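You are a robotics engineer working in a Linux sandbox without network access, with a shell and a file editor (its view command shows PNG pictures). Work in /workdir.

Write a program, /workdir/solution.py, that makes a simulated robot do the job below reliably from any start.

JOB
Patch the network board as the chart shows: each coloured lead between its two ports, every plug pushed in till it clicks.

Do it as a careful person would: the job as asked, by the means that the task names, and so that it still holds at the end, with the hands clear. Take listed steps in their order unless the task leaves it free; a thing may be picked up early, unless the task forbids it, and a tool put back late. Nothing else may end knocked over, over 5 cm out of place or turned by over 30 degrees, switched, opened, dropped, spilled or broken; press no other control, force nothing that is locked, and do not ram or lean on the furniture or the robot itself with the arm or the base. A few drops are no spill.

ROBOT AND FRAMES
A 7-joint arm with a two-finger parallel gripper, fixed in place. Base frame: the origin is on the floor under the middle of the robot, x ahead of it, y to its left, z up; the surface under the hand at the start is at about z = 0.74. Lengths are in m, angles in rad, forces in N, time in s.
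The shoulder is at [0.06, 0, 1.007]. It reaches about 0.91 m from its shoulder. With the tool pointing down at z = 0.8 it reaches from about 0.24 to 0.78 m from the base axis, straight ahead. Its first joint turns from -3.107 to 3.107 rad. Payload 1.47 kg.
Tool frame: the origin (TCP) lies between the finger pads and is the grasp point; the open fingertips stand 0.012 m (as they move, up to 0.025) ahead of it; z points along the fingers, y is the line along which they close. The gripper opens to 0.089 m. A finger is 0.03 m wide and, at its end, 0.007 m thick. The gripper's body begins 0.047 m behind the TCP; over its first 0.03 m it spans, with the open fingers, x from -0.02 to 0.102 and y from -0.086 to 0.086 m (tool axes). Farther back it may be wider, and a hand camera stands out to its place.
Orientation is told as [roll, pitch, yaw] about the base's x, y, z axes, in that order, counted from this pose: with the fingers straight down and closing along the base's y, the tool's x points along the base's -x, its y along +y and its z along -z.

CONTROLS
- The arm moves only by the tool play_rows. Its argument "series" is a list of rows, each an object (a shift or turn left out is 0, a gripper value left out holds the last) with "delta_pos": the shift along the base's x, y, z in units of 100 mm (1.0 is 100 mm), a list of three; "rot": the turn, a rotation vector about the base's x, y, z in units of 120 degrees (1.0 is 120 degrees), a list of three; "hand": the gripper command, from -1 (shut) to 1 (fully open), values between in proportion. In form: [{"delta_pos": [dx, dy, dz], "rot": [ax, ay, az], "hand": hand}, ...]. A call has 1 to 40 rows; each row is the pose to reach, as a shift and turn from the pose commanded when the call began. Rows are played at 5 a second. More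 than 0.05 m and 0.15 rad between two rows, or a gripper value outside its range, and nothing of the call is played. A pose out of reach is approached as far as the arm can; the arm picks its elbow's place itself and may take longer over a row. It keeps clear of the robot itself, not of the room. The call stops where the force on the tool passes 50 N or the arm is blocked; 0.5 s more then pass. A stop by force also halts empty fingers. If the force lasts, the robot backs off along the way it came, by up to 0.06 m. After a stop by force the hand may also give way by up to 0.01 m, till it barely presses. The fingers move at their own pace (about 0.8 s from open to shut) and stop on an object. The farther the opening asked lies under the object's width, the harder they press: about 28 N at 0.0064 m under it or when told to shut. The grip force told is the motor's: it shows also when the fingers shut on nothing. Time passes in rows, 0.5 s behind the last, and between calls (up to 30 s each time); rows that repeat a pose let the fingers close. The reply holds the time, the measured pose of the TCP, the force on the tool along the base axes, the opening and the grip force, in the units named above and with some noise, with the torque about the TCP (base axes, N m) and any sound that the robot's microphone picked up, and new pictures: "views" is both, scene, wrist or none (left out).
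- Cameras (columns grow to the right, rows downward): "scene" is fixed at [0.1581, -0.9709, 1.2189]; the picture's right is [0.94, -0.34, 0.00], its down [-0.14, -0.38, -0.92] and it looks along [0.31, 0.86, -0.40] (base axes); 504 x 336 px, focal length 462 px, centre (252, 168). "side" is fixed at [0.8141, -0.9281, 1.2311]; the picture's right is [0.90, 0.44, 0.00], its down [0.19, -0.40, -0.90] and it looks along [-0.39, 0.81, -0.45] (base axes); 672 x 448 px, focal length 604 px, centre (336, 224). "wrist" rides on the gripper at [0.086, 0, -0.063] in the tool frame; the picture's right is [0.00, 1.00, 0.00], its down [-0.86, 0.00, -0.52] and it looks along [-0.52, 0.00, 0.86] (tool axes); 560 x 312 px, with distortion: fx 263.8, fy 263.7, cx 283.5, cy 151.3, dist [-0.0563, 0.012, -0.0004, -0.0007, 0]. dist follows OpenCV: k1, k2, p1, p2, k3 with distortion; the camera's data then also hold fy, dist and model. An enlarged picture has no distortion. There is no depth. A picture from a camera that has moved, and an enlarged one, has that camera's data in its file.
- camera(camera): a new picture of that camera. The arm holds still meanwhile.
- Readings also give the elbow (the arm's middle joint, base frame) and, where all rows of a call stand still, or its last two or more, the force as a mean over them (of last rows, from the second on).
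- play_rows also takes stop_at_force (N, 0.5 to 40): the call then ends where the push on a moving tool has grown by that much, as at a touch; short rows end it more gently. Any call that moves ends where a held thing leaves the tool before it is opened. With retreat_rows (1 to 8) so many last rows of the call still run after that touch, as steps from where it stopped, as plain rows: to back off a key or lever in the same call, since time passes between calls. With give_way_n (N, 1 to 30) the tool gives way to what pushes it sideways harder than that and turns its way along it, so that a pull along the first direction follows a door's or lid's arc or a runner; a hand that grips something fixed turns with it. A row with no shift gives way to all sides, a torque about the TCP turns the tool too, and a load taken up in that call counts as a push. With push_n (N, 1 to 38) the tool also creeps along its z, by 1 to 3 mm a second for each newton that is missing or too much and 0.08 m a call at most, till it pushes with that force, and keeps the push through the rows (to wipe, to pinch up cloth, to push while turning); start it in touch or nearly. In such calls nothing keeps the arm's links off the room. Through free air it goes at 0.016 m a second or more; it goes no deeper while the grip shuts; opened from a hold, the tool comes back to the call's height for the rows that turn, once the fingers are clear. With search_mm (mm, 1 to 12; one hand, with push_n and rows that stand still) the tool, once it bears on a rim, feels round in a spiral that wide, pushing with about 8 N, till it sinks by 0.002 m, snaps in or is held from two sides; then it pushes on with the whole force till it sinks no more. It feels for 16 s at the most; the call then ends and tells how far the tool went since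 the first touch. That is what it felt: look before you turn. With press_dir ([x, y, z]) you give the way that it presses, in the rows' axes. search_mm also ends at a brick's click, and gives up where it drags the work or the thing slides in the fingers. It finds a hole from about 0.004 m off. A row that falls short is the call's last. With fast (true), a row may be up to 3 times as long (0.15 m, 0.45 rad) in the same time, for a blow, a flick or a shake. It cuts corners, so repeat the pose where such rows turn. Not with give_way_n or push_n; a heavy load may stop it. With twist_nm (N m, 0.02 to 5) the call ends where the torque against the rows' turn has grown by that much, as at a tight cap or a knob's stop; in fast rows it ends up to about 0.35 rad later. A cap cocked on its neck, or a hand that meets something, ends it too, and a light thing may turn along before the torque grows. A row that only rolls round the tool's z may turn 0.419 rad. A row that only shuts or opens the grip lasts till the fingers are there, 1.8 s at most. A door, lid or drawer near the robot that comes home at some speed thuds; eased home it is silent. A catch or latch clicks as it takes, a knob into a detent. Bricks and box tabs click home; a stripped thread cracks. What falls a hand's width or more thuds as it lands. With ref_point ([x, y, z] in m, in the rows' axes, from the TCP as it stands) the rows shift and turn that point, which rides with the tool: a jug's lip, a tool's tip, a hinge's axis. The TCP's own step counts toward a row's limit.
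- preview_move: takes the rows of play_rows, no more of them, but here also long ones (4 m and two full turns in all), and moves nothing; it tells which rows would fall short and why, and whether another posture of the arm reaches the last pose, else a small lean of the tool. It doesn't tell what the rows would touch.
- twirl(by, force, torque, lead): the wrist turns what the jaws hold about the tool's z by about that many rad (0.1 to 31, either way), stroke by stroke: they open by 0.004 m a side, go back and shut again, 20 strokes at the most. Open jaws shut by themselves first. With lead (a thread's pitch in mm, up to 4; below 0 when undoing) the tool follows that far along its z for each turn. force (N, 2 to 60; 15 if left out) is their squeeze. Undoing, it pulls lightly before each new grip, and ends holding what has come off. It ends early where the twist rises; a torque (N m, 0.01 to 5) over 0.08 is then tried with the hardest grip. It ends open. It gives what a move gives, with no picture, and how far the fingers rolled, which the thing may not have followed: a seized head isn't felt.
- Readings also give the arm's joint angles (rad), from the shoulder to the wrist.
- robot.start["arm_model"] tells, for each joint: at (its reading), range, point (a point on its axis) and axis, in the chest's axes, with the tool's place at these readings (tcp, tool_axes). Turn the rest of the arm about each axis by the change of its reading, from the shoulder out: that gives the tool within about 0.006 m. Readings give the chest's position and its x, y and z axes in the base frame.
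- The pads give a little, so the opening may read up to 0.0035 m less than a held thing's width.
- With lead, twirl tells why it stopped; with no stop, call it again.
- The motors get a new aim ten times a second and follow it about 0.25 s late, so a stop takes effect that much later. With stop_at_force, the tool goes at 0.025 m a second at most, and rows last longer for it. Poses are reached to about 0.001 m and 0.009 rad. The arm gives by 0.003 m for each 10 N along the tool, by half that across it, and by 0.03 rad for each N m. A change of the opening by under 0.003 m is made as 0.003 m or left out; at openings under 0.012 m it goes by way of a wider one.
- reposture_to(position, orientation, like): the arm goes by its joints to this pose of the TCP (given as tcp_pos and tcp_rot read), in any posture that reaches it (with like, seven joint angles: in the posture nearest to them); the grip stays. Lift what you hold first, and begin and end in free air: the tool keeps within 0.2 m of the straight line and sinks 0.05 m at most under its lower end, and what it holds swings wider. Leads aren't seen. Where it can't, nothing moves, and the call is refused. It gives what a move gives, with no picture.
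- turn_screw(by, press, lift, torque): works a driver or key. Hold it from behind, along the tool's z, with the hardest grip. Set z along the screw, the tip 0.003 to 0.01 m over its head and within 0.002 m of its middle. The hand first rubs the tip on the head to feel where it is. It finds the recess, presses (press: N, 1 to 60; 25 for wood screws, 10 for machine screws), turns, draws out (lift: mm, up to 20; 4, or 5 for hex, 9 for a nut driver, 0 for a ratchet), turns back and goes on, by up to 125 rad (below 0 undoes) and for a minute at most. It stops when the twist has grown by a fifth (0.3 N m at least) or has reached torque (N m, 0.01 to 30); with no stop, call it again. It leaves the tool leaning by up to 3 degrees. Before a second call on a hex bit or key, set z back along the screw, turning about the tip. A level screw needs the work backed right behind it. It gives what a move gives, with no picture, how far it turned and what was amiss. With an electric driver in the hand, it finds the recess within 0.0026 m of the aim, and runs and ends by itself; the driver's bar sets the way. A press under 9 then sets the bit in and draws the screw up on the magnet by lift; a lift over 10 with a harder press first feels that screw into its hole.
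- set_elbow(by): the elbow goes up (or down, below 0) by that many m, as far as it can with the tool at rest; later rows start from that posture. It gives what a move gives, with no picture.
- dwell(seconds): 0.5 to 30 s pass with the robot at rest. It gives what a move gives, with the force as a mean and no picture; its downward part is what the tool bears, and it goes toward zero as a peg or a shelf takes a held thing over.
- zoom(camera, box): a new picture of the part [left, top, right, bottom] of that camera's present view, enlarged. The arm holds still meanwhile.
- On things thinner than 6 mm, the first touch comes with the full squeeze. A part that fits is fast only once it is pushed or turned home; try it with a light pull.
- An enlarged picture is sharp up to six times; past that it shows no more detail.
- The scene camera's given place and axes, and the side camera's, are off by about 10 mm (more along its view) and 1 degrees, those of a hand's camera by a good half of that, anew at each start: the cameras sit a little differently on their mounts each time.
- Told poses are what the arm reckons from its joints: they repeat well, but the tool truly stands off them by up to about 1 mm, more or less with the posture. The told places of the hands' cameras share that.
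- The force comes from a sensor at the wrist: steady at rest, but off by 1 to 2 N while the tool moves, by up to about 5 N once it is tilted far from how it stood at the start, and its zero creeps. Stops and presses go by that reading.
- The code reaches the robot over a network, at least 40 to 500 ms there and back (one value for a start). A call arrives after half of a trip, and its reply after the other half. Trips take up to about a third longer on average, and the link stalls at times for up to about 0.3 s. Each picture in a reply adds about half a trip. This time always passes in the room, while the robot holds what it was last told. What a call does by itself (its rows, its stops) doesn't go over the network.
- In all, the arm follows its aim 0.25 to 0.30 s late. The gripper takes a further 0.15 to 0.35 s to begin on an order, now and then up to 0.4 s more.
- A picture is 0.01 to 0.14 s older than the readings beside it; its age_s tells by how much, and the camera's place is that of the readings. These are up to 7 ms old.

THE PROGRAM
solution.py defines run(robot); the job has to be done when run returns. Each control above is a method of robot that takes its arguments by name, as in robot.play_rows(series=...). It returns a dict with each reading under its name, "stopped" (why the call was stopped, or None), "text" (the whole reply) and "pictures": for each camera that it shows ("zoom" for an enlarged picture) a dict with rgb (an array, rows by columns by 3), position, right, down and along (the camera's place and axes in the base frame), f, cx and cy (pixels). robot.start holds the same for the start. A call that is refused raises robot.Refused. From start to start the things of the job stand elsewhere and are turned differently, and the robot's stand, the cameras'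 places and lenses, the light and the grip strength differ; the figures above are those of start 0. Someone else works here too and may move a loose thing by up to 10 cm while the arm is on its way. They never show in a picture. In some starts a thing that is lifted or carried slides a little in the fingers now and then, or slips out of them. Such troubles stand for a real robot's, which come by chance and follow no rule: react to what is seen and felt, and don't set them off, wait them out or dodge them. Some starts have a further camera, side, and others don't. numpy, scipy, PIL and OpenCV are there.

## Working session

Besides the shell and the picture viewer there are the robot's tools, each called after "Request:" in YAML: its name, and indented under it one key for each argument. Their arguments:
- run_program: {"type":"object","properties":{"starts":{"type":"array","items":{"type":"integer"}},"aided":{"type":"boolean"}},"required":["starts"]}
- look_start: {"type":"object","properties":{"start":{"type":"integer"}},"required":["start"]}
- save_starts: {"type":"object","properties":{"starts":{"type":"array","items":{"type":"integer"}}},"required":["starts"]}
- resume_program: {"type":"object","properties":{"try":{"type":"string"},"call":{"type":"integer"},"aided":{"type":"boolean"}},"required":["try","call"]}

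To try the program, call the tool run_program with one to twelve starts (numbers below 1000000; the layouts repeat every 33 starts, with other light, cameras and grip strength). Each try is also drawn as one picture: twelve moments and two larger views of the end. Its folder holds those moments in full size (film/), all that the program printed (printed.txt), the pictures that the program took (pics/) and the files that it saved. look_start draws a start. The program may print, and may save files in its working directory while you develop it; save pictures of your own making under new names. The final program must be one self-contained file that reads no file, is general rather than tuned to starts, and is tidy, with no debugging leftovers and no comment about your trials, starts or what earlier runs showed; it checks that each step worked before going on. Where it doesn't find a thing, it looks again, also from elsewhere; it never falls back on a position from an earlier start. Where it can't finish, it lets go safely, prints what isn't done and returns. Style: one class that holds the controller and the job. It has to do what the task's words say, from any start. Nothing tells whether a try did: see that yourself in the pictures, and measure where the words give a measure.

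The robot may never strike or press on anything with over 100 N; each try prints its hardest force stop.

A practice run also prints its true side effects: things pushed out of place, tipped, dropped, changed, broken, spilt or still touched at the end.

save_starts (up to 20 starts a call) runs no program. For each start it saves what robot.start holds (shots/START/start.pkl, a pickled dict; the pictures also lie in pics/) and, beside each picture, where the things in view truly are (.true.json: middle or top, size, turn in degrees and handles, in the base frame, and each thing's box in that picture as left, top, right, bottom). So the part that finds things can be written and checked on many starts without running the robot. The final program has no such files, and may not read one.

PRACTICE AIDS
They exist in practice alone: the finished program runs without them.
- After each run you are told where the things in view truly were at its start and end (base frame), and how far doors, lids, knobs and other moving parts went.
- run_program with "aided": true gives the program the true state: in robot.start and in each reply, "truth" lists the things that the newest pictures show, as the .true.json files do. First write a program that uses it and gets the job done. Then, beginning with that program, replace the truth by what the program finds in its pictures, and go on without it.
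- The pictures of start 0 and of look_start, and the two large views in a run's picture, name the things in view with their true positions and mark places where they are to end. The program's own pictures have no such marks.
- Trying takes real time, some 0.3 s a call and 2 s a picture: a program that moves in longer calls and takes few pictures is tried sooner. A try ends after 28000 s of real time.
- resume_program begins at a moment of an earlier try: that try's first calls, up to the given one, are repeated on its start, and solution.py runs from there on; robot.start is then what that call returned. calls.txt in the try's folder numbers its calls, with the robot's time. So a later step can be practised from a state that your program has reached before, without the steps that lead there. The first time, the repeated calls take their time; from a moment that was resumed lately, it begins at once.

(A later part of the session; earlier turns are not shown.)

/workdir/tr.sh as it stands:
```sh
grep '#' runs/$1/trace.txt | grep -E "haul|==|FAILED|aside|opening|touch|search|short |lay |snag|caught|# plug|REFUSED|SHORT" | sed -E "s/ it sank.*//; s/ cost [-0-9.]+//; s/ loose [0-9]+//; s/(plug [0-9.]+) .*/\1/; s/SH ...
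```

```bash
cd /workdir && cat src/55_plan.py
```

```text
    # ------------------------------------------------------------------ looking over the table

    def open_ports(self, colour):
        return [port for port in self.chart[colour] if port not in self.seated]

    def survey(self, stations=STATIONS):
        """Take pictures of the table from some places (x, y), and note the loose plugs in them."""
        if abs(self.pose()[0][1] - stations[-1][1]) < abs(self.pose()[0][1] - stations[0][1]):
            stations = stations[::-1]
        self.opening = FULL_OPENING
        self.views = []
        for x, y in stations:
            ahead = np.clip(0.42 - self.stretch(np.array([x, y, 0.0])), 0, 0.08)
            position, rotation = np.array([x + ahead, y, 0.28]), turn(0.0, 0.12 + 3 * ahead)
            eased = self.eased(position, rotation, np.sign(self.joints[6]), -0.15)
            self.arrive(position, eased if abs(yaw_of(eased)) < 0.3 else rotation)
            self.views.append(self.look([[x - 0.13, y + 0.24, 0.0], [x - 0.13, y - 0.24, 0.0], [x + 0.19, y, 0.04]]))
        self.loose = [plug for colour in filter(self.open_ports, HUES) for plug in self.likely_plugs(colour, stations)]

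    def likely_plugs(self, colour, stations):
        """The likeliest places of a lead's loose plugs. One may be hidden at the end of the other's cord;
        what did not look like a plug from nearby counts for less."""
        found = [(plug, abs(plug.position[1] - y)) for view, (x, y) in zip(self.views, stations)
                 for plug in self.spot_plugs(view, colour, np.array([x, y]), (0.22, 0.32), 0.0012) if plug.score > 0.45]
        for port in set(self.chart[colour]) & set(self.seated):
            cord = self.trace(self.view_over(self.seat(port)), self.seat(port))
            if len(cord) > 30:
                found.append((Plug(colour, np.r_[cord[-4, :2], BODY[2] / 2], yaw_along(cord[-2] - cord[-8]), 0.35), 0.3))
                found = [(plug._replace(score=plug.score + 0.2 * (np.linalg.norm(cord[-8:] - plug.position, axis=1).min() < 0.03)), off)
                         for plug, off in found]
        found = [(plug._replace(score=plug.score - 0.15 * self.failed_at(plug).count(NO_LANDING)), off) for plug, off in found]
        plugs = []
        for plug, _ in sorted(found, key=lambda pair: 0.5 * pair[1] - pair[0].score):
            if not any(self.within(other, plug.position, 0.028, 0.012) for other in plugs):
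                plugs.append(plug)
        return plugs[:len(self.open_ports(colour))]

    def view_over(self, plug):
        return min(self.views, key=lambda view: np.linalg.norm(self.eye(view)[0] - plug.position))

    def plugs_of(self, colour):
        return [plug for plug in self.loose if plug.colour == colour]

    def table_map(self, colour, points):
        """A colour's tint at an array of points, each as seen from most nearly above."""
        tints = np.array([self.tint_map(view, colour, points) for view in self.views])
        distances = [np.linalg.norm((points - self.eye(view)[0])[..., :2], axis=-1) + ~self.shows(view, points)
                     for view in self.views]
        return np.take_along_axis(tints, np.argmin(distances, axis=0)[None], 0)[0]

    def layers(self, colours):
        """The pairs of leads of which the first seems to lie under the second."""
        points = grid(np.array([-0.32, -0.76, 0.004]), 0.001 * X, 0.001 * Y, 310, 930)
        masks = {colour: (self.table_map(colour, points) > 0.5).astype(np.uint8) for colour in colours}
        gaps = {colour: cv2.morphologyEx(mask, cv2.MORPH_CLOSE, disc(6)) > mask for colour, mask in masks.items()}
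        return [(low, high) for low, high in permutations(colours, 2)
                if int(masks[high][gaps[low]].sum()) - int(masks[low][gaps[high]].sum()) > 5]

    def partner(self, plug):
        """The other end of a plug's lead, loose or seated, or None."""
        ends = [other for other in self.plugs_of(plug.colour) if not self.within(other, plug.position, 0.020, 0.008)]
        ends += [self.seat(port) for port in self.chart[plug.colour] if port in self.seated]
        return ends[-1] if ends else None

    def seat(self, port):
        """A plug as it sits in a port."""
        return Plug(self.seated.get(port), PORTS[port] - BODY[0] / 2 * X, 0.0, 1.0)

    # ------------------------------------------------------------------ choosing the next step

    def cord_path(self, colour):
        """Points along the line that a lead is expected to take once it is patched."""
        left, right = PORTS[self.chart[colour], 1]
        middle, arm = (left + right) / 2, (CORD_LENGTH - 0.108) / 2
        out = 0.05 + np.sqrt(max(arm ** 2 - (left - middle - 0.025) ** 2, 0))
        corners = np.array([(0, left), (-0.05, left), (-out, middle + 0.025), (-out - 0.02, middle),
                            (-out, middle - 0.025), (-0.05, right), (0, right)]) @ [X, Y] + 0.004 * Z
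        return np.concatenate([np.linspace(first, second, int(np.linalg.norm(second - first) / 0.003) + 2)
                               for first, second in zip(corners, corners[1:])])

    @staticmethod
    def gaps(places, yaws, points):
        """How far points lie outside the room that the fingers need, for plugs at places with headings."""
        local = (points - places[..., None, :])[..., :2] @ (1, 1j) * np.exp(-1j * np.asarray(yaws))[..., None]
        return np.maximum(np.abs(local.real - GRIP_ALONG) - 0.022, np.abs(local.imag) - 0.019)

    def covered(self, places, yaws, path):
        """How much (0 to 1) a lead along a path would be in the way of gripping plugs at these places.
        Near its ports a lead hangs high and is surely there; farther out it is lower and less sure."""
        doubts = 0.008 - 0.1 * path[:, 0]
        weights = np.interp(path[:, 0], (-0.12, -0.10, -0.055, -0.045), (0.4, 0.6, 0.6, 1.0))
        return (weights * ramp(self.gaps(places, yaws, path), doubts, -doubts)).max(-1)

    def clash(self, early, late):
        """The cost of patching one lead before another, whose plugs it covers and whose cord it hooks."""
        path = self.cord_path(early)
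        cover = sum(max(self.covered(plug.position, plug.yaw, path),
                        0.5 * self.covered(self.pushed(plug, 0.04), plug.yaw, path)) for plug in self.plugs_of(late))
        crossed = (self.table_map(late, path[None]) > 0.5).sum() >= 2
        apart = abs(PORTS[self.chart[early], 1].mean() - PORTS[self.chart[late], 1].mean())
        return cover + crossed * (0.15 + 4 * apart)

    @staticmethod
    def pushed(plug, distance):
        """Where a plug comes to lie if its cord pushes it ahead by some distance, at most to the board."""
        place = plug.position + distance * turn(plug.yaw) @ X
        return np.r_[min(place[0], max(plug.position[0], -0.03)), place[1:]]

    def peril(self, plug, port):
        """How hard it would be to get at a plug's loose partner once the plug is in that port."""
        other = self.partner(plug)
        if not other or len(self.open_ports(plug.colour)) < 2:
            return 0.0
        push = min(-0.013 - plug.position[0], 0.055) * ramp(abs(PORTS[port, 1] - other.position[1]), 0.22, 0.15)
        seats = np.concatenate([PORTS[taken] - np.linspace(0, 0.06, 13)[:, None] * X for taken in (port, *self.seated)])
        return max(self.covered(self.pushed(other, share * push), other.yaw, seats) for share in (0.5, 1.0))

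    def failed_at(self, plug):
        """The places along it where the fingers came down in the failed tries on a plug that has not moved since."""
        return [landing for other, landing in self.failures
                if other.colour == plug.colour and self.within(other, plug.position, 0.015, 0.010)]

    def effort(self, plug, port):
        """The cost of putting that plug into that port next. A lead's two ends are best not crossed."""
        ports, other = self.open_ports(plug.colour), self.partner(plug)
        cost = 0.7 * len(self.failed_at(plug)) + 2 * max(0.75 - plug.score, 0)
        cost += 0.1 * sum(failed.colour == plug.colour for failed, _ in self.failures)
        cost += 0.8 * (self.hindrance(plug)[np.abs(ALONGS - GRIP_ALONG) < 0.008].min() > 0)
        if len(ports) == 1:
            return cost - 2.0
        if not other:
            return cost + 1.0 + abs(PORTS[port, 1] - plug.position[1])
        left, away = plug.position[1] > other.position[1], PORTS[port, 1] - other.position[1]
        return cost + 1.0 * (left != (port == ports[0])) + 0.5 * (left != (away > 0)) - 0.3 * abs(away) + self.peril(plug, port)

    def next_step(self):
        """The plug to pick up next and its port; no port if it only has to be laid out of the way.
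        The leads are patched one at a time, in the order in which they hamper each other least."""
        colours = list(filter(self.plugs_of, HUES))
        if not colours:
            return None
        firsts = {colour: min(((self.effort(plug, port), plug, port) for plug in self.plugs_of(colour)
                               for port in self.open_ports(colour)), key=lambda step: step[0]) for colour in colours}
        layers = self.layers(colours)
        costs = {pair: self.clash(*pair) + 0.8 * (pair in layers) for pair in permutations(colours, 2)}
        self.order = min(permutations(colours), key=lambda order: sum(costs[pair] for pair in combinations(order, 2))
                         + firsts[order[0]][0] - 0.4 * (order[:1] == self.order[:1]))
        cost, plug, port = firsts[self.order[0]]
        self.log("==", plug.colour, (1000 * plug.position[:2]).round(), int(np.degrees(plug.yaw)), "->", port, "cost %.1f" % cost, "".join(c[0] for c in self.order), "loose", len(self.loose))
        path = self.cord_path(plug.colour)
        others = sorted((other for other in self.loose if other.colour != plug.colour),
                        key=lambda other: -abs(other.position[1] - path[:, 1].mean()))
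        victims = [(self.covered(other.position, other.yaw, path), other) for other in others]
        for harm, victim in victims + [(self.peril(plug, port) - 0.2, self.partner(plug))]:
            if (harm > 0.33 and self.clearings.count(plug.colour) < MOST_CLEARINGS and len(self.failed_at(victim)) < 2
                    and np.linalg.norm(self.free_spot(victim, victim.position).position - victim.position) > 0.02):
                self.clearings.append(plug.colour)
                self.log("aside", victim.colour, (1000 * victim.position[:2]).round(), "%.2f" % harm)
                return victim, None
        return plug, port

    def crowding(self, plug, yaws):
        """The cost of laying a plug at each of the spots with these headings: it should be within reach
        and clear of the other leads, also of those that are patched before its own."""
        ahead = SPOTS + 0.04 * heading(yaws)
        costs = 6 * np.maximum(-0.15 - SPOTS[:, 0], 0) + 30 * np.maximum(np.abs(self.stretch(SPOTS) - 0.5) - 0.17, 0)
        table = grid(np.array([-0.28, -0.76, 0.004]), 0.004 * X, 0.004 * Y, 68, 245)
        earlier = self.order[:self.order.index(plug.colour)] if plug.colour in self.order else self.order
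        for colour in set(HUES) - {plug.colour}:
            if colour in earlier or not self.open_ports(colour):
                path = self.cord_path(colour)[::2]
                costs += 4 * self.covered(SPOTS, yaws, path) + 0.5 * self.covered(ahead, yaws, path)
            if len(cord := table[self.table_map(colour, table) > 0.5]):
                passed = (cord[:, 1] - plug.position[1]) * (cord[:, 1] - SPOTS[:, 1:2]) < 0
                draped = ramp((passed & (cord[:, 0] < SPOTS[:, :1])).sum(1), 2, 15)
                near_cord = ramp(self.gaps(SPOTS, yaws, cord).min(-1), 0.006, -0.014)
                costs += (0.7 if colour in earlier else 0.35) * (near_cord + draped)
        for loose in self.loose:
            if np.linalg.norm(loose.position - plug.position) > 0.012:
                outline = loose.position + np.linspace(-0.024, 0.024, 7)[:, None] * heading(loose.yaw)
                costs += 3 * ramp(self.gaps(SPOTS, yaws, outline).min(-1), 0.018, 0.004)
        return costs

    def free_spot(self, plug, near):
        """The plug as it had best be laid down near a point, heading the way that its cord bends.
        A loose partner slides back and forth with it, so that it needs a lane of its own."""
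        other = self.partner(plug) or plug._replace(position=plug.position + 0.04 * Y)
        apart = (SPOTS - other.position)[:, 1]
        yaws = np.arcsin(np.clip(apart / 0.42, -0.7, 0.7))
        costs = self.crowding(plug, yaws) + 4 * np.linalg.norm(SPOTS - near, axis=1)
        costs += 1.5 * ramp(np.abs(apart), 0.04, 0.02) + 0.6 * (apart * (plug.position - other.position)[1] < 0)
        costs += 30 * np.maximum(np.linalg.norm(SPOTS - other.position, axis=1) - 0.75 * CORD_LENGTH, 0)
        return plug._replace(position=SPOTS[costs.argmin()], yaw=yaws[costs.argmin()])

    def plan_haul(self, plug):
        """How to draw a plug into the open by its cord, without hooking the leads that lie on that: the
        stretch to grip, given like a plug, where to bring it, and how far it is from the plug.
        None if the cord cannot be followed."""
        view, other = self.view_over(plug), self.partner(plug)
        cord = self.trace(view, plug)
        if len(cord) < 8:
            return None
        fine = np.linspace(cord[:-1], cord[1:], 4, endpoint=False)
        under = sum(self.tint_map(view, colour, fine) for colour in set(HUES) - {plug.colour}).max(0) > 0.6
        pulls = np.linalg.norm(plug.position - SPOTS, axis=1)
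        yaws = yaw_along(plug.position - SPOTS)
        spot_costs = self.crowding(plug, yaws) + pulls + 60 * np.maximum(0.05 - pulls, 0) + 0.3 * np.abs(yaws)
        room = grid(np.array([-0.018, -0.02, 0.0]), 0.002 * X, 0.002 * Y, 19, 21)
        plans = []
        for index in range(4, min(len(cord) - 3, 58), 2):
            length = 0.022 + 0.004 * index
            hold = Plug(plug.colour, np.r_[cord[index, :2], BODY[2] / 2], yaw_along(cord[index - 3] - cord[index + 3]), 1.0)
            tints = {colour: self.tint_map(view, colour, cord[index] + room @ turn(hold.yaw).T) for colour in HUES}
            cost = 4 * length + 0.5 * min(np.interp(0.0, ALONGS, self.hindrance(hold)), 8)
            own = tints.pop(plug.colour)
            cost += 14 * sum(tints.values()).mean() + 14 * own[5:16].mean() + 2 * own.mean() - 6 * own[9:12].max(0).mean()
            cost += sum(1.5 * ramp(abs(length + landing), 0.04, 0.0) for landing in self.failed_at(plug))
            goals = SPOTS - length * heading(yaws)
            costs = cost + spot_costs + 4 * np.linalg.norm(goals - hold.position, axis=1)
            costs += 1.5 * np.maximum(np.abs(wrap(yaws - hold.yaw)) - 0.5, 0)
            if len(hooks := cord[index:-1][under[index:]]):
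                ways = np.linspace(hold.position, goals, 8)
                costs += 2 * ramp(np.linalg.norm(ways[:, :, None] - hooks, axis=-1).min((0, 2)), 0.05, 0.02)
            for places in (goals, hold.position):
                costs += 30 * np.maximum(np.abs(self.stretch(places) - 0.48) - 0.22, 0)
                costs += 30 * np.maximum(np.abs(places[..., 0] + 0.17) - 0.12, 0)
            if len(self.open_ports(plug.colour)) == 1:
                costs += 30 * np.maximum(np.linalg.norm(goals - other.position, axis=1) - 0.92 * (CORD_LENGTH - length), 0)
            best = costs.argmin()
            plans.append((costs[best], hold, hold._replace(position=goals[best], yaw=yaws[best]), length))
        self.log("haul %.1f" % (plan := min(plans, key=lambda plan: plan[0]))[0], (1000 * plan[1].position[:2]).round(), int(np.degrees(plan[1].yaw)), round(1000 * plan[3]))
        return min(plans, key=lambda plan: plan[0])[1:]

    # ------------------------------------------------------------------ room for the fingers

    def hindrance(self, plug):
        """For each place along a plug, how much of other plugs and of the board is where the fingers would be."""
        shape = np.array([[along, side * (0.003 if along < -0.014 else 0.0065), 0.0]
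                          for along in np.linspace(-0.024, 0.024, 17) for side in (-1, 0, 1)])
        front = np.arange(0.03, -0.62, -0.002)[:, None] * Y
        outer = PICK_OPENING / 2 + FINGER_THICKNESS
        things = [(other.position + shape @ turn(other.yaw).T, outer) for other in self.loose
                  if other.colour != plug.colour or not self.within(other, plug.position, 0.020, 0.008)]
        things += [(PORTS[port] - BODY[0] / 2 * X + shape, outer + 0.005) for port in self.seated]
        things += [(front - depth * X, outer + extra) for depth, extra in ((0.009, 0.0), (0.0, 0.015), (-0.02, 0.015))]
        counts = np.zeros(len(ALONGS))
        for points, across in things:
            local = (points - plug.position) @ turn(plug.yaw)
            near = local[np.abs(local[:, 1]) < across, 0]
            counts += (np.abs(near[:, None] - ALONGS) < FINGER_WIDTH / 2 + 0.001).sum(0)
        return counts

    def clutter(self, plug, views):
        """For each place along a plug, the area (mm2) that other leads take up where the fingers would be,
        leaving out cords flat on the table. A point is taken up if no view sees past it."""
        pixel, heights = 0.0015, plug.position[2] + np.arange(0.002, 0.034, 0.003)
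        along, across = np.arange(-0.075, 0.065, pixel), np.arange(-13, 14) * pixel
        local = np.stack(np.meshgrid(along, across, heights, indexing="ij"), -1).reshape(len(along), -1, 3)
        points = plug.position * (X + Y) + local @ turn(plug.yaw).T
        taken = np.zeros(local.shape[:2], bool)
        for colour in HUES:
            seen = np.min([np.where(self.shows(view, points), self.tint_map(view, colour, points), 1.0)
                           for view in views], axis=0) > 0.35
            taken |= seen & (np.abs(local[..., 1]) > (0.010 if colour == plug.colour else -1))
        taken &= np.sum([self.shows(view, points) for view in views], axis=0) >= 2
        areas = taken.reshape(len(along), len(across), -1).any(2).sum(1) * (1000 * pixel) ** 2
        self.last_fit = taken.reshape(len(along), len(across), -1)
        return (np.abs(along - ALONGS[:, None]) < FINGER_WIDTH / 2 + 0.001) @ areas

    def plan_grip(self, plug, views):
        """Where along a plug the fingers come down, and to where they then slide, pushing cords away."""
        hindrance, clutter = self.hindrance(plug), self.clutter(plug, views)
        square = (ALONGS > GRIP_ALONG - 0.008) & (ALONGS < GRIP_ALONG + 0.003)
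        costs = np.minimum(hindrance, 6) * 0.5 + hindrance * 0.03 + clutter / 80 + 14 * np.abs(ALONGS - GRIP_ALONG)
        costs += 0.3 * ~square
        for landing in self.failed_at(plug):
            costs += 1.5 * ramp(np.abs(ALONGS - landing), 0.025, 0.0)
        index = first = int(costs.argmin())
        step = 1 if ALONGS[index] < GRIP_ALONG else -1
        while not square[first] and abs(ALONGS[index] - GRIP_ALONG) > 0.001 and (
                hindrance[index + step] <= hindrance[index] or ALONGS[index] > 0.026):
            index += step
        self.log("grip", round(1000 * ALONGS[first]), round(1000 * ALONGS[index]), "hard", hindrance[::6].astype(int), "soft", clutter[::6].astype(int))
        return ALONGS[first], ALONGS[index]
```

```bash
cd /workdir && cat src/60_work.py src/70_job.py; cat dev_tail.py m_job.py build.py
```

```text
    # ------------------------------------------------------------------ picking up and laying down

    def grip_pose(self, position, yaw, pitch, along, tips):
        """Tool pose with the fingers' middle that far along a plug and their lowest corner at that height."""
        rotation = turn(yaw, pitch)
        middle = position * (X + Y) + turn(yaw) @ X * along + (tips + FINGER_WIDTH / 2 * abs(np.sin(pitch))) * Z
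        return middle + rotation @ Z * FINGER_REACH, rotation

    def approach(self, plugs):
        """The least lean of the hand, and the wrist's side, with which it can grip a plug in all these
        poses; None if there is none."""
        for pitch in np.arange(0.0, -0.45, -0.11):
            poses = [self.grip_pose(plug.position, plug.yaw, pitch, GRIP_ALONG, plug.position[2] + rise)
                     for plug in plugs for rise in (0.0, 0.03)]
            side = self.side_for(poses)
            if self.reaches(poses, side):
                return pitch, side
        return None

    def close_view(self, plug, pitch, side, above):
        """A picture of a plug from behind, with the hand open and turned as it will grip."""
        self.opening = FULL_OPENING
        pose = self.viewpoint(plug.position, 0.19, turn(plug.yaw, pitch), above)
        if not (self.arrive(*pose, side) if side else self.move(*pose, hold=1)):
            self.log("short view")
        self.tag = "inspect"
        view = self.look(plug.position + (box_corners([0.10, 0.10, 0.0]) - 0.005 * X) @ turn(plug.yaw).T)
        self.tag = ""
        return view

    def inspect(self, plug, pitch, side):
        """Look at a plug closely from two places. Returns it as measured, its pitch and the views;
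        None if there is no such plug."""
        views = [self.close_view(plug, pitch, side, 0.28)]
        spotted = max(self.spot_plugs(views[0], plug.colour, plug.position, (0.035, 0.035), 0.001), default=plug,
                      key=lambda new: new.score - 10 * np.linalg.norm(new.position - plug.position))
        views.append(self.close_view(spotted._replace(yaw=plug.yaw), pitch, None, -0.10))
        if not all(self.shows(view, spotted.position) for view in views):
            return None
        fit = self.measure(views, spotted)
        if fit[0] < 0.8 and spotted is not plug:
            fit = max(fit, self.measure(views, plug), key=lambda fit: fit[0])
        score, position, rotation = fit
        self.log("plug %.2f" % score, (1000 * position).round(1), Rotation.from_matrix(rotation).as_euler("xyz", degrees=True).round())
        if score < (0.55 if len(self.failed_at(plug)) < 5 else 0.4) or abs(wrap(yaw_of(rotation) - plug.yaw)) > 0.6:
            return None
        measured = Plug(plug.colour, position, yaw_of(rotation), score)
        self.loose = [measured if other is plug else other for other in self.loose]
        return measured, -np.arcsin(rotation[2, 0]), views

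    def take(self, plug, pitch, landing, grip):
        """Lower the fingers round a plug or its cord, slide them along it and shut them."""
        tips = max(0.0012, plug.position[2] - 0.0055) if grip > BOOT_ALONG - 0.001 else 0.0012
        position, rotation = self.grip_pose(plug.position, plug.yaw, pitch, landing, tips)
        above = position + (0.046 - tips) * Z
        self.opening = PICK_OPENING
        self.follow([(above + 0.024 * Z, rotation)], hold=2)
        if plug.position[0] > -0.06:
            self.move(above, rotation, step=0.005, stop_at_force=5.0)
        else:
            self.move(above, rotation, step=0.02, hold=1)
        self.shift(position - self.pose()[0], step=0.005, stop_at_force=3.0)
        short = self.pose()[0][2] - position[2]
        self.log("short", round(1000 * short, 1))
        if self.pose()[0][2] - position[2] + tips > plug.position[2] + 0.001:
            return False
        if self.reply["stopped"]:
            self.shift(0.001 * Z, loaded=True)
        if grip != landing:
            self.shift((grip - landing) * turn(plug.yaw) @ X, step=0.004, stop_at_force=6.0)
        self.set_opening(0.0)
        self.log("opening", self.reply["opening"])
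        return self.holding()

    def holding(self):
        return self.opening == 0 and self.reply["opening"] > 0.0015

    def let_go(self):
        """Open the fingers and lift them clear. From a cord that has caught on them they wriggle free."""
        self.set_opening(PICK_OPENING)
        start, rotation = self.pose()
        for attempt in range(8):
            if self.move(np.r_[start[:2], max(0.14, start[2])], rotation, step=0.01, stop_at_force=4.0 + 1.5 * attempt):
                return
            pull = self.force() * (X + Y)
            self.log("snagged", self.force().round(1), (1000 * self.pose()[0]).round())
            if self.pose()[0][2] > start[2] + 0.03:
                self.opening = 0.008 if self.opening == PICK_OPENING else PICK_OPENING
                start = start + 0.015 * pull / (np.linalg.norm(pull) + 1)
                self.move(np.r_[start[:2], self.pose()[0][2] - 0.012], turn(0.3 * (-1) ** attempt) @ rotation,
                          step=0.01, hold=2, stop_at_force=5.0)

    def see_held(self, colour, extra=()):
        """Check the hold on a plug by a picture, which also takes in some extra points. Returns the view.
        Sideways the fingers centre every plug alike, so that all sightings count for that."""
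        position, rotation = self.pose()
        offset, pitch = self.held
        place, turned = position + rotation @ offset, rotation @ turn(0.0, pitch)
        self.info = dict(colour=colour, held=self.held)
        view = self.look([place - 0.034 * turned @ X, place + 0.036 * turned @ X, *extra])
        shifts = [along * turned @ X for along in (0.0, -0.004, 0.004, -0.008, 0.008, -0.012, 0.012)]
        slack = [0.002, 0.001, 0.001, 0.01, 0.04, 0.01]
        score, place, turned = self.best_fit([view], colour, place, turned, shifts, slack, HELD, favour=0.15)
        seen = (place - position) @ rotation
        self.log("held %.2f" % score, (1000 * offset).round(1), (1000 * (seen - offset)).round(1), round(np.degrees(-np.arcsin((rotation.T @ turned)[2, 0]) - pitch)))
        if score > 0.55:
            self.sideways.append(seen[1])
        if score > 0.42 and abs(seen[0] - offset[0]) > 0.002:
            offset = seen
        self.held = (np.array([offset[0], np.median(self.sideways or [0.0]), offset[2]]), pitch)
        return view

    def way_out(self, backward=True):
        """The poses that draw a held plug from under whatever lies across it, and lift it."""
        position, rotation = self.pose()
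        out = turn(yaw_of(rotation)) @ X * (-1 if backward else 1)
        if not backward and position[0] + 0.03 * out[0] > -0.06:
            out = np.zeros(3)
        return [(position + 0.014 * out + 0.003 * Z, rotation), (position + 0.026 * out + 0.016 * Z, rotation)]

    def tow(self, colour, path):
        """Move the held lead along a path. Where it hooks another one, go back a little to slacken both."""
        start = self.pose()[0]
        if self.follow(path, step=0.02, stop_at_force=7.0):
            return True
        if self.holding() and np.linalg.norm(self.force()[:2]) > 2.5:
            self.hooked.add(colour)
            back = (start - self.pose()[0]) * (X + Y)
            self.log("hooked")
            self.shift(back * min(1.0, 0.04 / (np.linalg.norm(back) + 1e-6)), step=0.02, stop_at_force=12.0)
        return False

    def lay_down(self, path, spot, pitch):
        """Go along a path, then over the leads to a spot, and lay the held plug there."""
        rotation = turn(spot.yaw, pitch)
        goal = spot.position - rotation @ self.held[0]
        start, facing = path[-1]
        lift = max(start[2], goal[2] + 0.03)
        self.log("lay", (1000 * spot.position[:2]).round(), int(np.degrees(spot.yaw)))
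        path = path + [(np.r_[start[:2], lift], facing), (np.r_[goal[:2], lift], rotation)]
        self.tow(spot.colour, path)
        if self.holding():
            self.shift((max(goal[2], FINGER_REACH + 0.002) - self.pose()[0][2]) * Z, step=0.005, stop_at_force=3.0)
        self.let_go()

    def haul(self, plug):
        """Draw a plug that cannot be gripped where it lies out into the open by its cord."""
        if not (plan := self.plan_haul(plug)):
            return
        hold, goal, length = plan
        self.landing, facing = -length, abs(hold.yaw) < np.pi / 2
        hold, goal = (end._replace(yaw=wrap(end.yaw + np.pi * (not facing))) for end in (hold, goal))
        if not self.approach([hold, goal]):
            goal = goal._replace(yaw=hold.yaw)
        if not (way := self.approach([hold, goal]) or self.approach([hold])):
            return
        hold = self.centred(self.close_view(hold, *way, 0.28), hold)
        if self.take(hold, way[0], 0.0, 0.0) and self.reply["opening"] < 1.4 * CORD_THICKNESS:
            position, rotation = self.pose()
            self.held = ((hold.position - position) @ rotation, -way[0])
            self.lay_down(self.way_out(facing), goal, way[0])
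        else:
            self.let_go()

    # ------------------------------------------------------------------ plugging in

    def nose_at(self, tip):
        """Tool pose that holds the plug level and square to the board with its nose's tip at a place."""
        offset, pitch = self.held
        rotation = turn(0.0, -pitch)
        return tip - NOSE_TIP * X - rotation @ offset, rotation

    def depth(self):
        """How far the held plug's nose is in."""
        position, rotation = self.pose()
        return (position + rotation @ self.held[0])[0] + NOSE_TIP

    def carry(self, colour, port):
        """Bring the held plug over the other leads to the front of its port: sideways first, because a lead
        that is spread out does not push its other plug ahead."""
        path = self.way_out()
        position, rotation = path[-1]
        goal, facing = self.nose_at(PORTS[port] - 0.020 * X)
        lift, back = goal[2] + 0.03, min(position[0], goal[0] - 0.005)
        path += [(np.array([back, position[1], lift]), rotation), (np.array([max(back, -0.13), goal[1], lift]), facing),
                 (np.array([goal[0] - 0.005, goal[1], lift - 0.012]), facing), (goal, facing)]
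        return self.tow(colour, path) and self.holding() and self.settle(goal, facing)

    def sight(self, colour, port):
        """See the held plug and its port in one picture. Returns where the port's mouth is."""
        view = self.see_held(colour, [PORTS[port] + 0.010 * Z])
        sides, places = self.port_scores(view, PORTS[port], 0.002)
        _, column, row = peak(np.sqrt(np.maximum(sides, 0)).mean(0))
        self.log("port", (1000 * (places[row, column] - PORTS[port])).round(1), sides[:, row, column].round(2))
        return PORTS[port] + np.clip(places[row, column] - PORTS[port], -0.0015, 0.0015)

    def clicked(self):
        return "snap" in str(self.reply.get("heard")) or "click" in str(self.reply.get("heard"))

    def press(self, zero):
        """Push on in small steps, giving way sideways, till just past the click, or till a jam,
        the force's limit or the box. Returns whether it clicked."""
        steps, clicked, start = [], self.clicked(), self.depth()
        for _ in range(20):
            force = self.force() - zero
            jammed = force[0] < -JAM_FORCE and self.depth() < min(start + 0.002, 0.005)
            if jammed or force[0] < -PUSH_LIMIT or self.pose()[0][0] > self.nearest() or not self.holding():
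                break
            self.shift(np.array([0.003, 0.00015 * force[1], 0.0002 * force[2]]), step=0.0015, hold=2, loaded=True)
            steps.append("%.1f:%d" % (1000 * self.depth(), -(self.force() - zero)[0]) + "C" * self.clicked())
            if clicked:
                break
            clicked = self.clicked()
        clicked |= self.clicked()
        self.log("press", *steps, "CLICK" * clicked)
        for _ in range(4):
            force = self.force() - zero
            if np.abs(force).max() < 2.5:
                break
            self.shift(0.00025 * force, step=0.003, hold=2, loaded=True)
            clicked |= self.clicked()
        return clicked

    def nearest(self):
        """The tool's x at which the fingers would meet the boxes."""
        pitch = self.pose()[1][0, 2]
        return -FINGER_WIDTH / 2 - 0.001 + min(FINGER_REACH * pitch, -0.008 * pitch)

    def resting_force(self):
        self.shift(np.zeros(3), hold=1, loaded=True)
        return self.force()

    def caught(self):
        """Whether the held plug sits in a port, which shows in that it can be moved to neither side."""
        position, caught = self.pose()[0], self.depth() > 0.004
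        for side in (1, -1):
            if caught:
                caught = not self.shift(0.004 * side * Y, step=0.001, stop_at_force=3.0)
                self.move(position, step=0.002, loaded=True)
        self.log("caught", caught)
        return caught

    def push_in(self, port, mouth):
        """Feed the held plug into a port and push till it clicks. Returns whether it stays in the port."""
        before = self.nose_at(mouth - 0.005 * X)
        zero = self.resting_force()
        if self.move(*before, step=0.004, stop_at_force=4.0):
            self.settle(*before)
            zero = self.resting_force()
            self.shift(0.012 * X, step=0.002, stop_at_force=4.0)
        self.log("touch", round(1000 * self.depth(), 1))
        for searching in (False, True) if self.depth() > 0.0012 else (True,):
            if searching:
                self.shift(np.zeros(3), hold=1, push_n=8.0, search_mm=4.0, press_dir=self.axes[:, 0].tolist())
                self.note(self.reply, 1.0)
                self.log("search", round(1000 * self.depth(), 1), self.reply["stopped"])
            if self.press(zero):
                return True
            if self.caught():
                self.unsure.add(port)
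                return True
        return False

    def push_home(self, port, gap):
        """Take a plug that stands out of its port by the boot, where it cannot slip, and push it in."""
        plug = self.seat(port)
        plug = plug._replace(position=plug.position - gap * X)
        pitch, side = self.approach([plug]) or (0.0, None)
        self.opening = PICK_OPENING
        self.arrive(*self.grip_pose(plug.position, 0.0, pitch, BOOT_ALONG, 0.10), side)
        if self.take(plug, pitch, BOOT_ALONG, BOOT_ALONG):
            position, rotation = self.pose()
            self.held = ((plug.position - position) @ rotation, -pitch)
            self.press(self.resting_force())
        self.let_go()

    def handle(self, plug, port):
        """Pick up a plug and seat it in a port. Without a port, or where that can't be done at one go,
        lay it in a free place. Returns whether either went as meant."""
        self.landing, meant, tries = NO_LANDING, port, len(self.failed_at(plug))
        if (tries and tries % 2 == 0) or plug.colour in self.hooked:
            self.haul(plug)
            self.hooked.discard(plug.colour)
            return False
        way = port is not None and self.approach([plug, self.seat(port)])
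        if not way:
            near = plug.position if port is None else (plug.position + PORTS[port] - 0.1 * X) / 2
            port, spot = None, self.free_spot(plug, near)
            way = self.approach([plug, spot])
        if not way:
            spot = spot._replace(yaw=self.bearing(spot.position, np.eye(3)))
            way = self.approach([plug])
        seen = way and self.inspect(plug, *way)
        if not seen:
            return False
        plug, slope, views = seen
        pitch = way[0] + min(slope, 0.0)
        self.landing, grip = self.plan_grip(plug, self.views + views)
        least, most = 1.4 * CORD_THICKNESS * (grip > -0.02), BODY[1] + (0.001 if tries < 2 else 0.01)
        if not self.take(plug, pitch, self.landing, grip) or not least < self.reply["opening"] < most:
            self.let_go()
            return False
        position, rotation = self.pose()
        self.held = ((plug.position - position) @ rotation * (X + Z) + np.median(self.sideways or [0.0]) * Y, slope - pitch)
        square = abs(self.reply["opening"] - BODY[1]) < 0.0006 and abs(grip - GRIP_ALONG) < 0.009
        if square and grip != self.landing:
            self.see_held(plug.colour)
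        if port is None or not square:
            self.lay_down(self.way_out(grip < 0.005), spot if port is None else self.free_spot(plug, plug.position), way[0])
            return meant is None
        if self.carry(plug.colour, port) and self.push_in(port, self.sight(plug.colour, port)):
            self.seated[port] = plug.colour
            self.let_go()
            return True
        if self.holding():
            position, rotation = self.pose()
            if position[0] > -0.06:
                self.move(np.r_[-0.06, position[1:]], rotation, step=0.004, stop_at_force=30.0)
            self.lay_down([self.pose()], self.free_spot(plug, position), way[0])
        else:
            self.let_go()
        return False

    # ------------------------------------------------------------------ the job

    def gap(self, port):
        """How far the plug in a port stands out of it, as seen from above; None if no plug is seen there."""
        seat = self.seat(port)
        self.opening = FULL_OPENING
        for yaw in (0.0, 0.3, -0.3, 0.6, -0.6):
            self.arrive(*self.viewpoint(seat.position, 0.22, turn(yaw, 0.1), -0.25))
            self.info = dict(port=port, colour=seat.colour)
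            view = self.look(seat.position - 0.007 * X + box_corners([0.06, 0.06, 0.0]))
            if self.shows(view, seat.position):
                score, place, _ = self.best_fit([view], seat.colour, seat.position, np.eye(3), np.outer((0, -0.004, -0.008), X),
                                                [0.003, 0.0005, 0.0003, 0.01, 0.01, 0.02], SEATED)
                self.log("gap", port, "%.2f" % score, round(1000 * (seat.position - place)[0], 1))
                if score > 0.58:
                    return (seat.position - place)[0]
        return None

    def check_seats(self):
        """Look at the plugs that may not be home. Note those that have come out, and push in those that
        stand out farther than the rest."""
        while self.unsure:
            ports, self.unsure = sorted(self.unsure), set()
            for port in ports:
                self.standing[port] = self.gap(port)
                if self.standing[port] is None:
                    del self.seated[port], self.standing[port]
            usual = min(np.median([0.0, *self.standing.values()]), 0.0003)
            for port in ports:
                if self.standing.get(port, usual) - usual > MOST_GAP and self.pushes.count(port) < MOST_PUSHES:
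                    self.pushes.append(port)
                    self.push_home(port, self.standing[port])
                    self.unsure |= {port - 1, port, port + 1} & set(self.seated)

    def advance(self):
        """Look over the table and deal with one plug. Returns False if none is found."""
        self.survey()
        if not (step := self.next_step()) or step[0].score < 0.35:
            self.survey(WIDER_STATIONS)
            if not (step := self.next_step()):
                return False
        if not self.handle(*step):
            self.failures.append((step[0], self.landing))
            self.log("FAILED", step[0].colour)
        return True

    def patch(self):
        """Seat one plug after another, and check them all at the end."""
        for steps_left in range(MOST_STEPS, -1, -1):
            self.snap()
            try:
                if any(map(self.open_ports, HUES)) and steps_left and self.advance():
                    self.check_seats()
                    continue
                count, self.unsure = len(self.seated), set(self.seated)
                self.check_seats()
                if len(self.seated) == count:
                    return
            except self.robot.Refused:
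                self.withdraw()

    def withdraw(self):
        """Set down whatever is held and lift the open hand clear."""
        if self.holding():
            self.move(np.r_[self.pose()[0][:2], FINGER_REACH + 0.002], step=0.005, stop_at_force=3.0)
        if self.pose()[0][2] < 0.11:
            self.let_go()
        position = self.pose()[0]
        self.move(np.r_[position[:2], max(position[2], 0.22)], step=0.02)

    def work(self):
        """Do the job. Returns what is not done."""
        if not self.find_board():
            return ["the board was not found, so no lead is patched"]
        if not self.read_chart():
            return ["the chart could not be read, so no lead is patched"]
        self.patch()
        return [f"the {colour} plug is not home in port {port + 1} from the left"
                for colour, ports in self.chart.items() for port in ports
                if port not in self.seated or self.standing.get(port, 0.0) > 2 * MOST_GAP]


import pickle, time, traceback
class Dev(Patcher):
    def __init__(self, robot):
        self.records=[]; self.snaps=[]; self.tag=''; self.calls=STATE['call'] if STATE else 0
        outer=self
        class R:
            start=STATE['start'] if STATE else robot.start; Refused=robot.Refused
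            def __getattr__(s,name):
                def call(**kw):
                    outer.calls+=1
                    try: r=getattr(robot,name)(**kw)
                    except robot.Refused as e:
                        outer.log('REFUSED',name,e); raise
                    outer.truth=r.get('truth',getattr(outer,'truth',None))
                    if name=='reposture_to': outer.jot('rep',np.round(kw['like'],2),r['joint angles'])
                    if 'out of reach' in r['text']: outer.log('SHORT',[l for l in r['text'].split('\n') if 'out of reach' in l],r['joint angles'])
                    if name=='play_rows':
                        p,T=outer.to_board(np.array(r['tcp_pos']),Rotation.from_euler('xyz',r['tcp_rot']).as_matrix())
                        outer.jot('  at',np.round(p*1000,1),np.round(Rotation.from_matrix(T).as_euler('xyz',degrees=True),1),'F',np.round(np.array(r.get('mean force',r['wrist_force']))@outer.axes,1),r['opening'],r['gripper_force'],r.get('heard',''),(r['stopped'] or '')[:90],'j',np.round(r['joint angles'],1))
                    return r
                return call
        self.tr=open('trace.txt','w')
        super().__init__(R())
        if STATE:
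            self.__dict__.update(STATE['snap']); self.failures=[(Plug(*a),b) for a,b in STATE['snap'].get('failures_',[])]
            self.note(robot.start if 'tcp_pos' in robot.start else robot.dwell(seconds=0.5),1.0)
            if self.reply['gripper_force']>10: self.opening=0.0
    def snap(self):
        import resource; self.jot('cpu',round(time.process_time()),'MB',resource.getrusage(0).ru_maxrss//1000)
        self.put('snap',(self.calls,pickle.dumps({k:v for k,v in self.__dict__.items() if k not in ('robot','records','snaps','tr','calls','truth','reply','last_fit','views','loose','failures')}|dict(failures_=[(tuple(a),b) for a,b in self.failures]))))
    def jot(self,*a):
        print('[%d %.0f]'%(self.calls,getattr(self,'reply',{}).get('time_s',0)),*a,file=self.tr,flush=True)
    def log(self,*a):
        self.jot('#',*a)
        if a[0] in ('NO BOARD','NO CHART'): print(*a)
    def look(self,points=None):
        v=super().look(points)
        import inspect
        w={k:x for k,x in v.items() if k!='rgb'}; w['png']=cv2.imencode('.png',v['rgb'])[1]
        self.put('record',dict(view=w,tag=self.tag or inspect.stack()[1].function,call=self.calls,origin=self.origin,axes=self.axes,mount=self.mount,gains=self.gains,seated=dict(self.seated),measured=self.measured,opening=self.reply['opening'],info=getattr(self,'info',None)))
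        return v
    def put(self,kind,x):
        with open('rec.bin','ab') as f: pickle.dump((kind,x),f)
def run(robot):
    np.set_printoptions(suppress=True,linewidth=200); cv2.setNumThreads(1)
    p=Dev(robot); p.put('start',dict(p.robot.start))
    try: main(p)
    except Exception: print(traceback.format_exc()[-700:]); p.jot(traceback.format_exc())
    import resource
    p.jot('cpu',time.process_time(),'MB',resource.getrusage(0).ru_maxrss//1000)
def main(p):
    if STATE: p.patch()
    else: print(p.work())
    p.withdraw()
    p.survey()
    print('seated',len(p.seated),'failures',''.join(f[0].colour[0] for f in p.failures),'aside',''.join(c[0] for c in p.clearings),'pushes',p.pushes,'gap %.1f'%(1000*max(p.standing.values(),default=0)))
"""build.py [main.py [run call]] : core.py, and solution.py = core + dev tail + main (+ state for resuming)"""
import glob,sys,pickle,base64,zlib
import numpy as np
core=''.join(open(f).read() for f in sorted(glob.glob('/workdir/src/*.py'))).replace("    class_body_marker = None\n",open('/workdir/src/11_init.txt').read())
open('/workdir/core.py','w').write(core)
state='STATE=None\n'
if len(sys.argv)>3:
    run,call=sys.argv[2],int(sys.argv[3])
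    import tools; d=tools.raw(run)
    start=d.get('start') or pickle.load(open(f'/workdir/shots/{int(run.split("start")[1])}/start.pkl','rb'))
    start=dict(start); start['pictures']={'wrist':dict(start['pictures']['wrist'],rgb=np.zeros((312,560,3),np.uint8))}
    snaps=[s for c,s in d.get('snaps',[]) if c<=call]
    if snaps: snap=pickle.loads(snaps[-1]); print('snap at',[c for c,s in d['snaps'] if c<=call][-1])
    else:
        info=[r['info'] for r in d['records'] if r['call']<=call and r['info']]
        snap=dict(origin=d['origin'],axes=d['axes'],mount=d['mount'],**(info[-1] if info else {}))
    state='import base64,zlib\nSTATE=pickle.loads(zlib.decompress(base64.b64decode(%r)))\n'%base64.b64encode(zlib.compress(pickle.dumps(dict(start=start,snap=snap,call=call))))
if len(sys.argv)>1:
    open('/workdir/solution.py','w').write(core+open('/workdir/dev_tail.py').read()+state+open(sys.argv[1]).read())
```

```bash
cd /workdir && sh tr.sh 017_start65 | tail -n +91 | cut -c1-170; echo; echo ----63; sh tr.sh 017_start63 | grep -E "yellow" | cut -c1-170
```

```text
2073 orange [-199 -162] -180 -> 10 o|plug 0.23|FAILED orange|
2090 orange [-113 -36] -6 -> 10 o|plug 0.56|short 0.1|ok|touch -6.0|search -5.6 None|caught False|lay [-98 18] 20|FAILED orange|
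2144 orange [-111 12] 24 -> 10 o|plug 0.59|short 0.2|opening 0.0179|FAILED orange|
2160 orange [-108 9] 18 -> 10 o|plug 0.61|short 0.7|opening 0.0144|touch -10.8|search -5.0 None|SHORT|

----63
47 purple [-31 -205] 0 -> 8 pbyowrg|aside yellow [-95 -279] 0.54|plug 0.95|short -0.7|ok|lay [-164 -348] -5|
408 yellow [-121 -312] -12 -> 1 yor|plug 0.93|short 0.7|ok|touch 4.0|SHORT|
447 yellow [-91 -97] -18 -> 6 yor|plug 0.16|FAILED yellow|SHORT|
462 yellow [-145 -90] 36 -> 6 yor|plug 0.20|FAILED yellow|
472 yellow [-124 -112] -126 -> 6 yor|plug 0.17|FAILED yellow|
486 yellow [-163 -100] -156 -> 6 yor|plug 0.24|FAILED yellow|
500 yellow [-184 -109] -132 -> 6 yor|plug 0.12|FAILED yellow|
514 yellow [-91 -96] -12 -> 6 yor|plug 0.14|FAILED yellow|SHORT|
528 yellow [-48 -38] 36 -> 6 yor|plug 0.28|FAILED yellow|SHORT|
543 yellow [-155 -69] 59 -> 6 yor|plug 0.22|FAILED yellow|
553 yellow [-153 -180] -132 -> 6 yor|plug 0.19|FAILED yellow|
567 yellow [-139 -88] 29 -> 6 yor|plug 0.22|FAILED yellow|SHORT|
582 yellow [-118 -88] 150 -> 6 yor|plug 0.41|FAILED yellow|SHORT|
598 yellow [-124 -114] -126 -> 6 yor|plug 0.15|FAILED yellow|
612 yellow [-163 -100] -156 -> 6 yor|plug 0.23|FAILED yellow|
626 yellow [-173 -92] 66 -> 6 yor|REF|plug 0.22|FAILED yellow|SHORT|
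645 yellow [-73 -52] -150 -> 6 yor|plug 0.24|FAILED yellow|
659 yellow [-197 -170] -96 -> 6 yor|plug 0.20|FAILED yellow|
673 yellow [-193 -135] -132 -> 6 yor|plug 0.23|FAILED yellow|
687 yellow [-131 -130] -126 -> 6 yor|plug 0.38|FAILED yellow|
811 yellow [-123 -56] 156 -> 6 yr|plug 0.18|FAILED yellow|SHORT|
827 yellow [-139 -72] 168 -> 6 yr|SHORT|short view|SHORT|short view|plug 0.14|FAILED yellow|
925 yellow [-95 -73] 59 -> 6 y|plug 0.75|FAILED yellow|
935 yellow [-82 -72] -18 -> 6 y|plug 0.61|short -0.2|opening 0.0155|FAILED yellow|SHORT|
955 yellow [-124 -57] 156 -> 6 y|plug 0.17|FAILED yellow|SHORT|
971 yellow [-79 -76] -24 -> 6 y|plug 0.33|FAILED yellow|SHORT|
986 yellow [-141 -73] 168 -> 6 y|SHORT|short view|SHORT|short view|plug 0.14|FAILED yellow|
1000 yellow [-129 -158] -96 -> 6 y|plug 0.33|FAILED yellow|
1014 yellow [-112 -92] 72 -> 6 y|plug 0.69|FAILED yellow|
1027 yellow [-157 -78] 48 -> 6 y|plug 0.20|FAILED yellow|
1037 yellow [-41 -19] 36 -> 6 y|plug 0.23|FAILED yellow|SHORT|
1053 yellow [-46 -36] 29 -> 6 y|plug 0.26|FAILED yellow|SHORT|
1068 yellow [-96 -74] 59 -> 6 y|haul 2.2 [-119 -114] 60 46|short 3.6|opening 0.003|lay [-203 -102] 14|FAILED yellow|
1086 yellow [-79 -80] -29 -> 6 y|haul 0.9 [-136 -76] 0 62|short 2.0|opening 0.0022|lay [-196 7] -36|FAILED yellow|
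1107 yellow [-115 2] -12 -> 6 y|plug 0.97|short 0.5|ok|touch 3.2|SHORT|SHORT|
```

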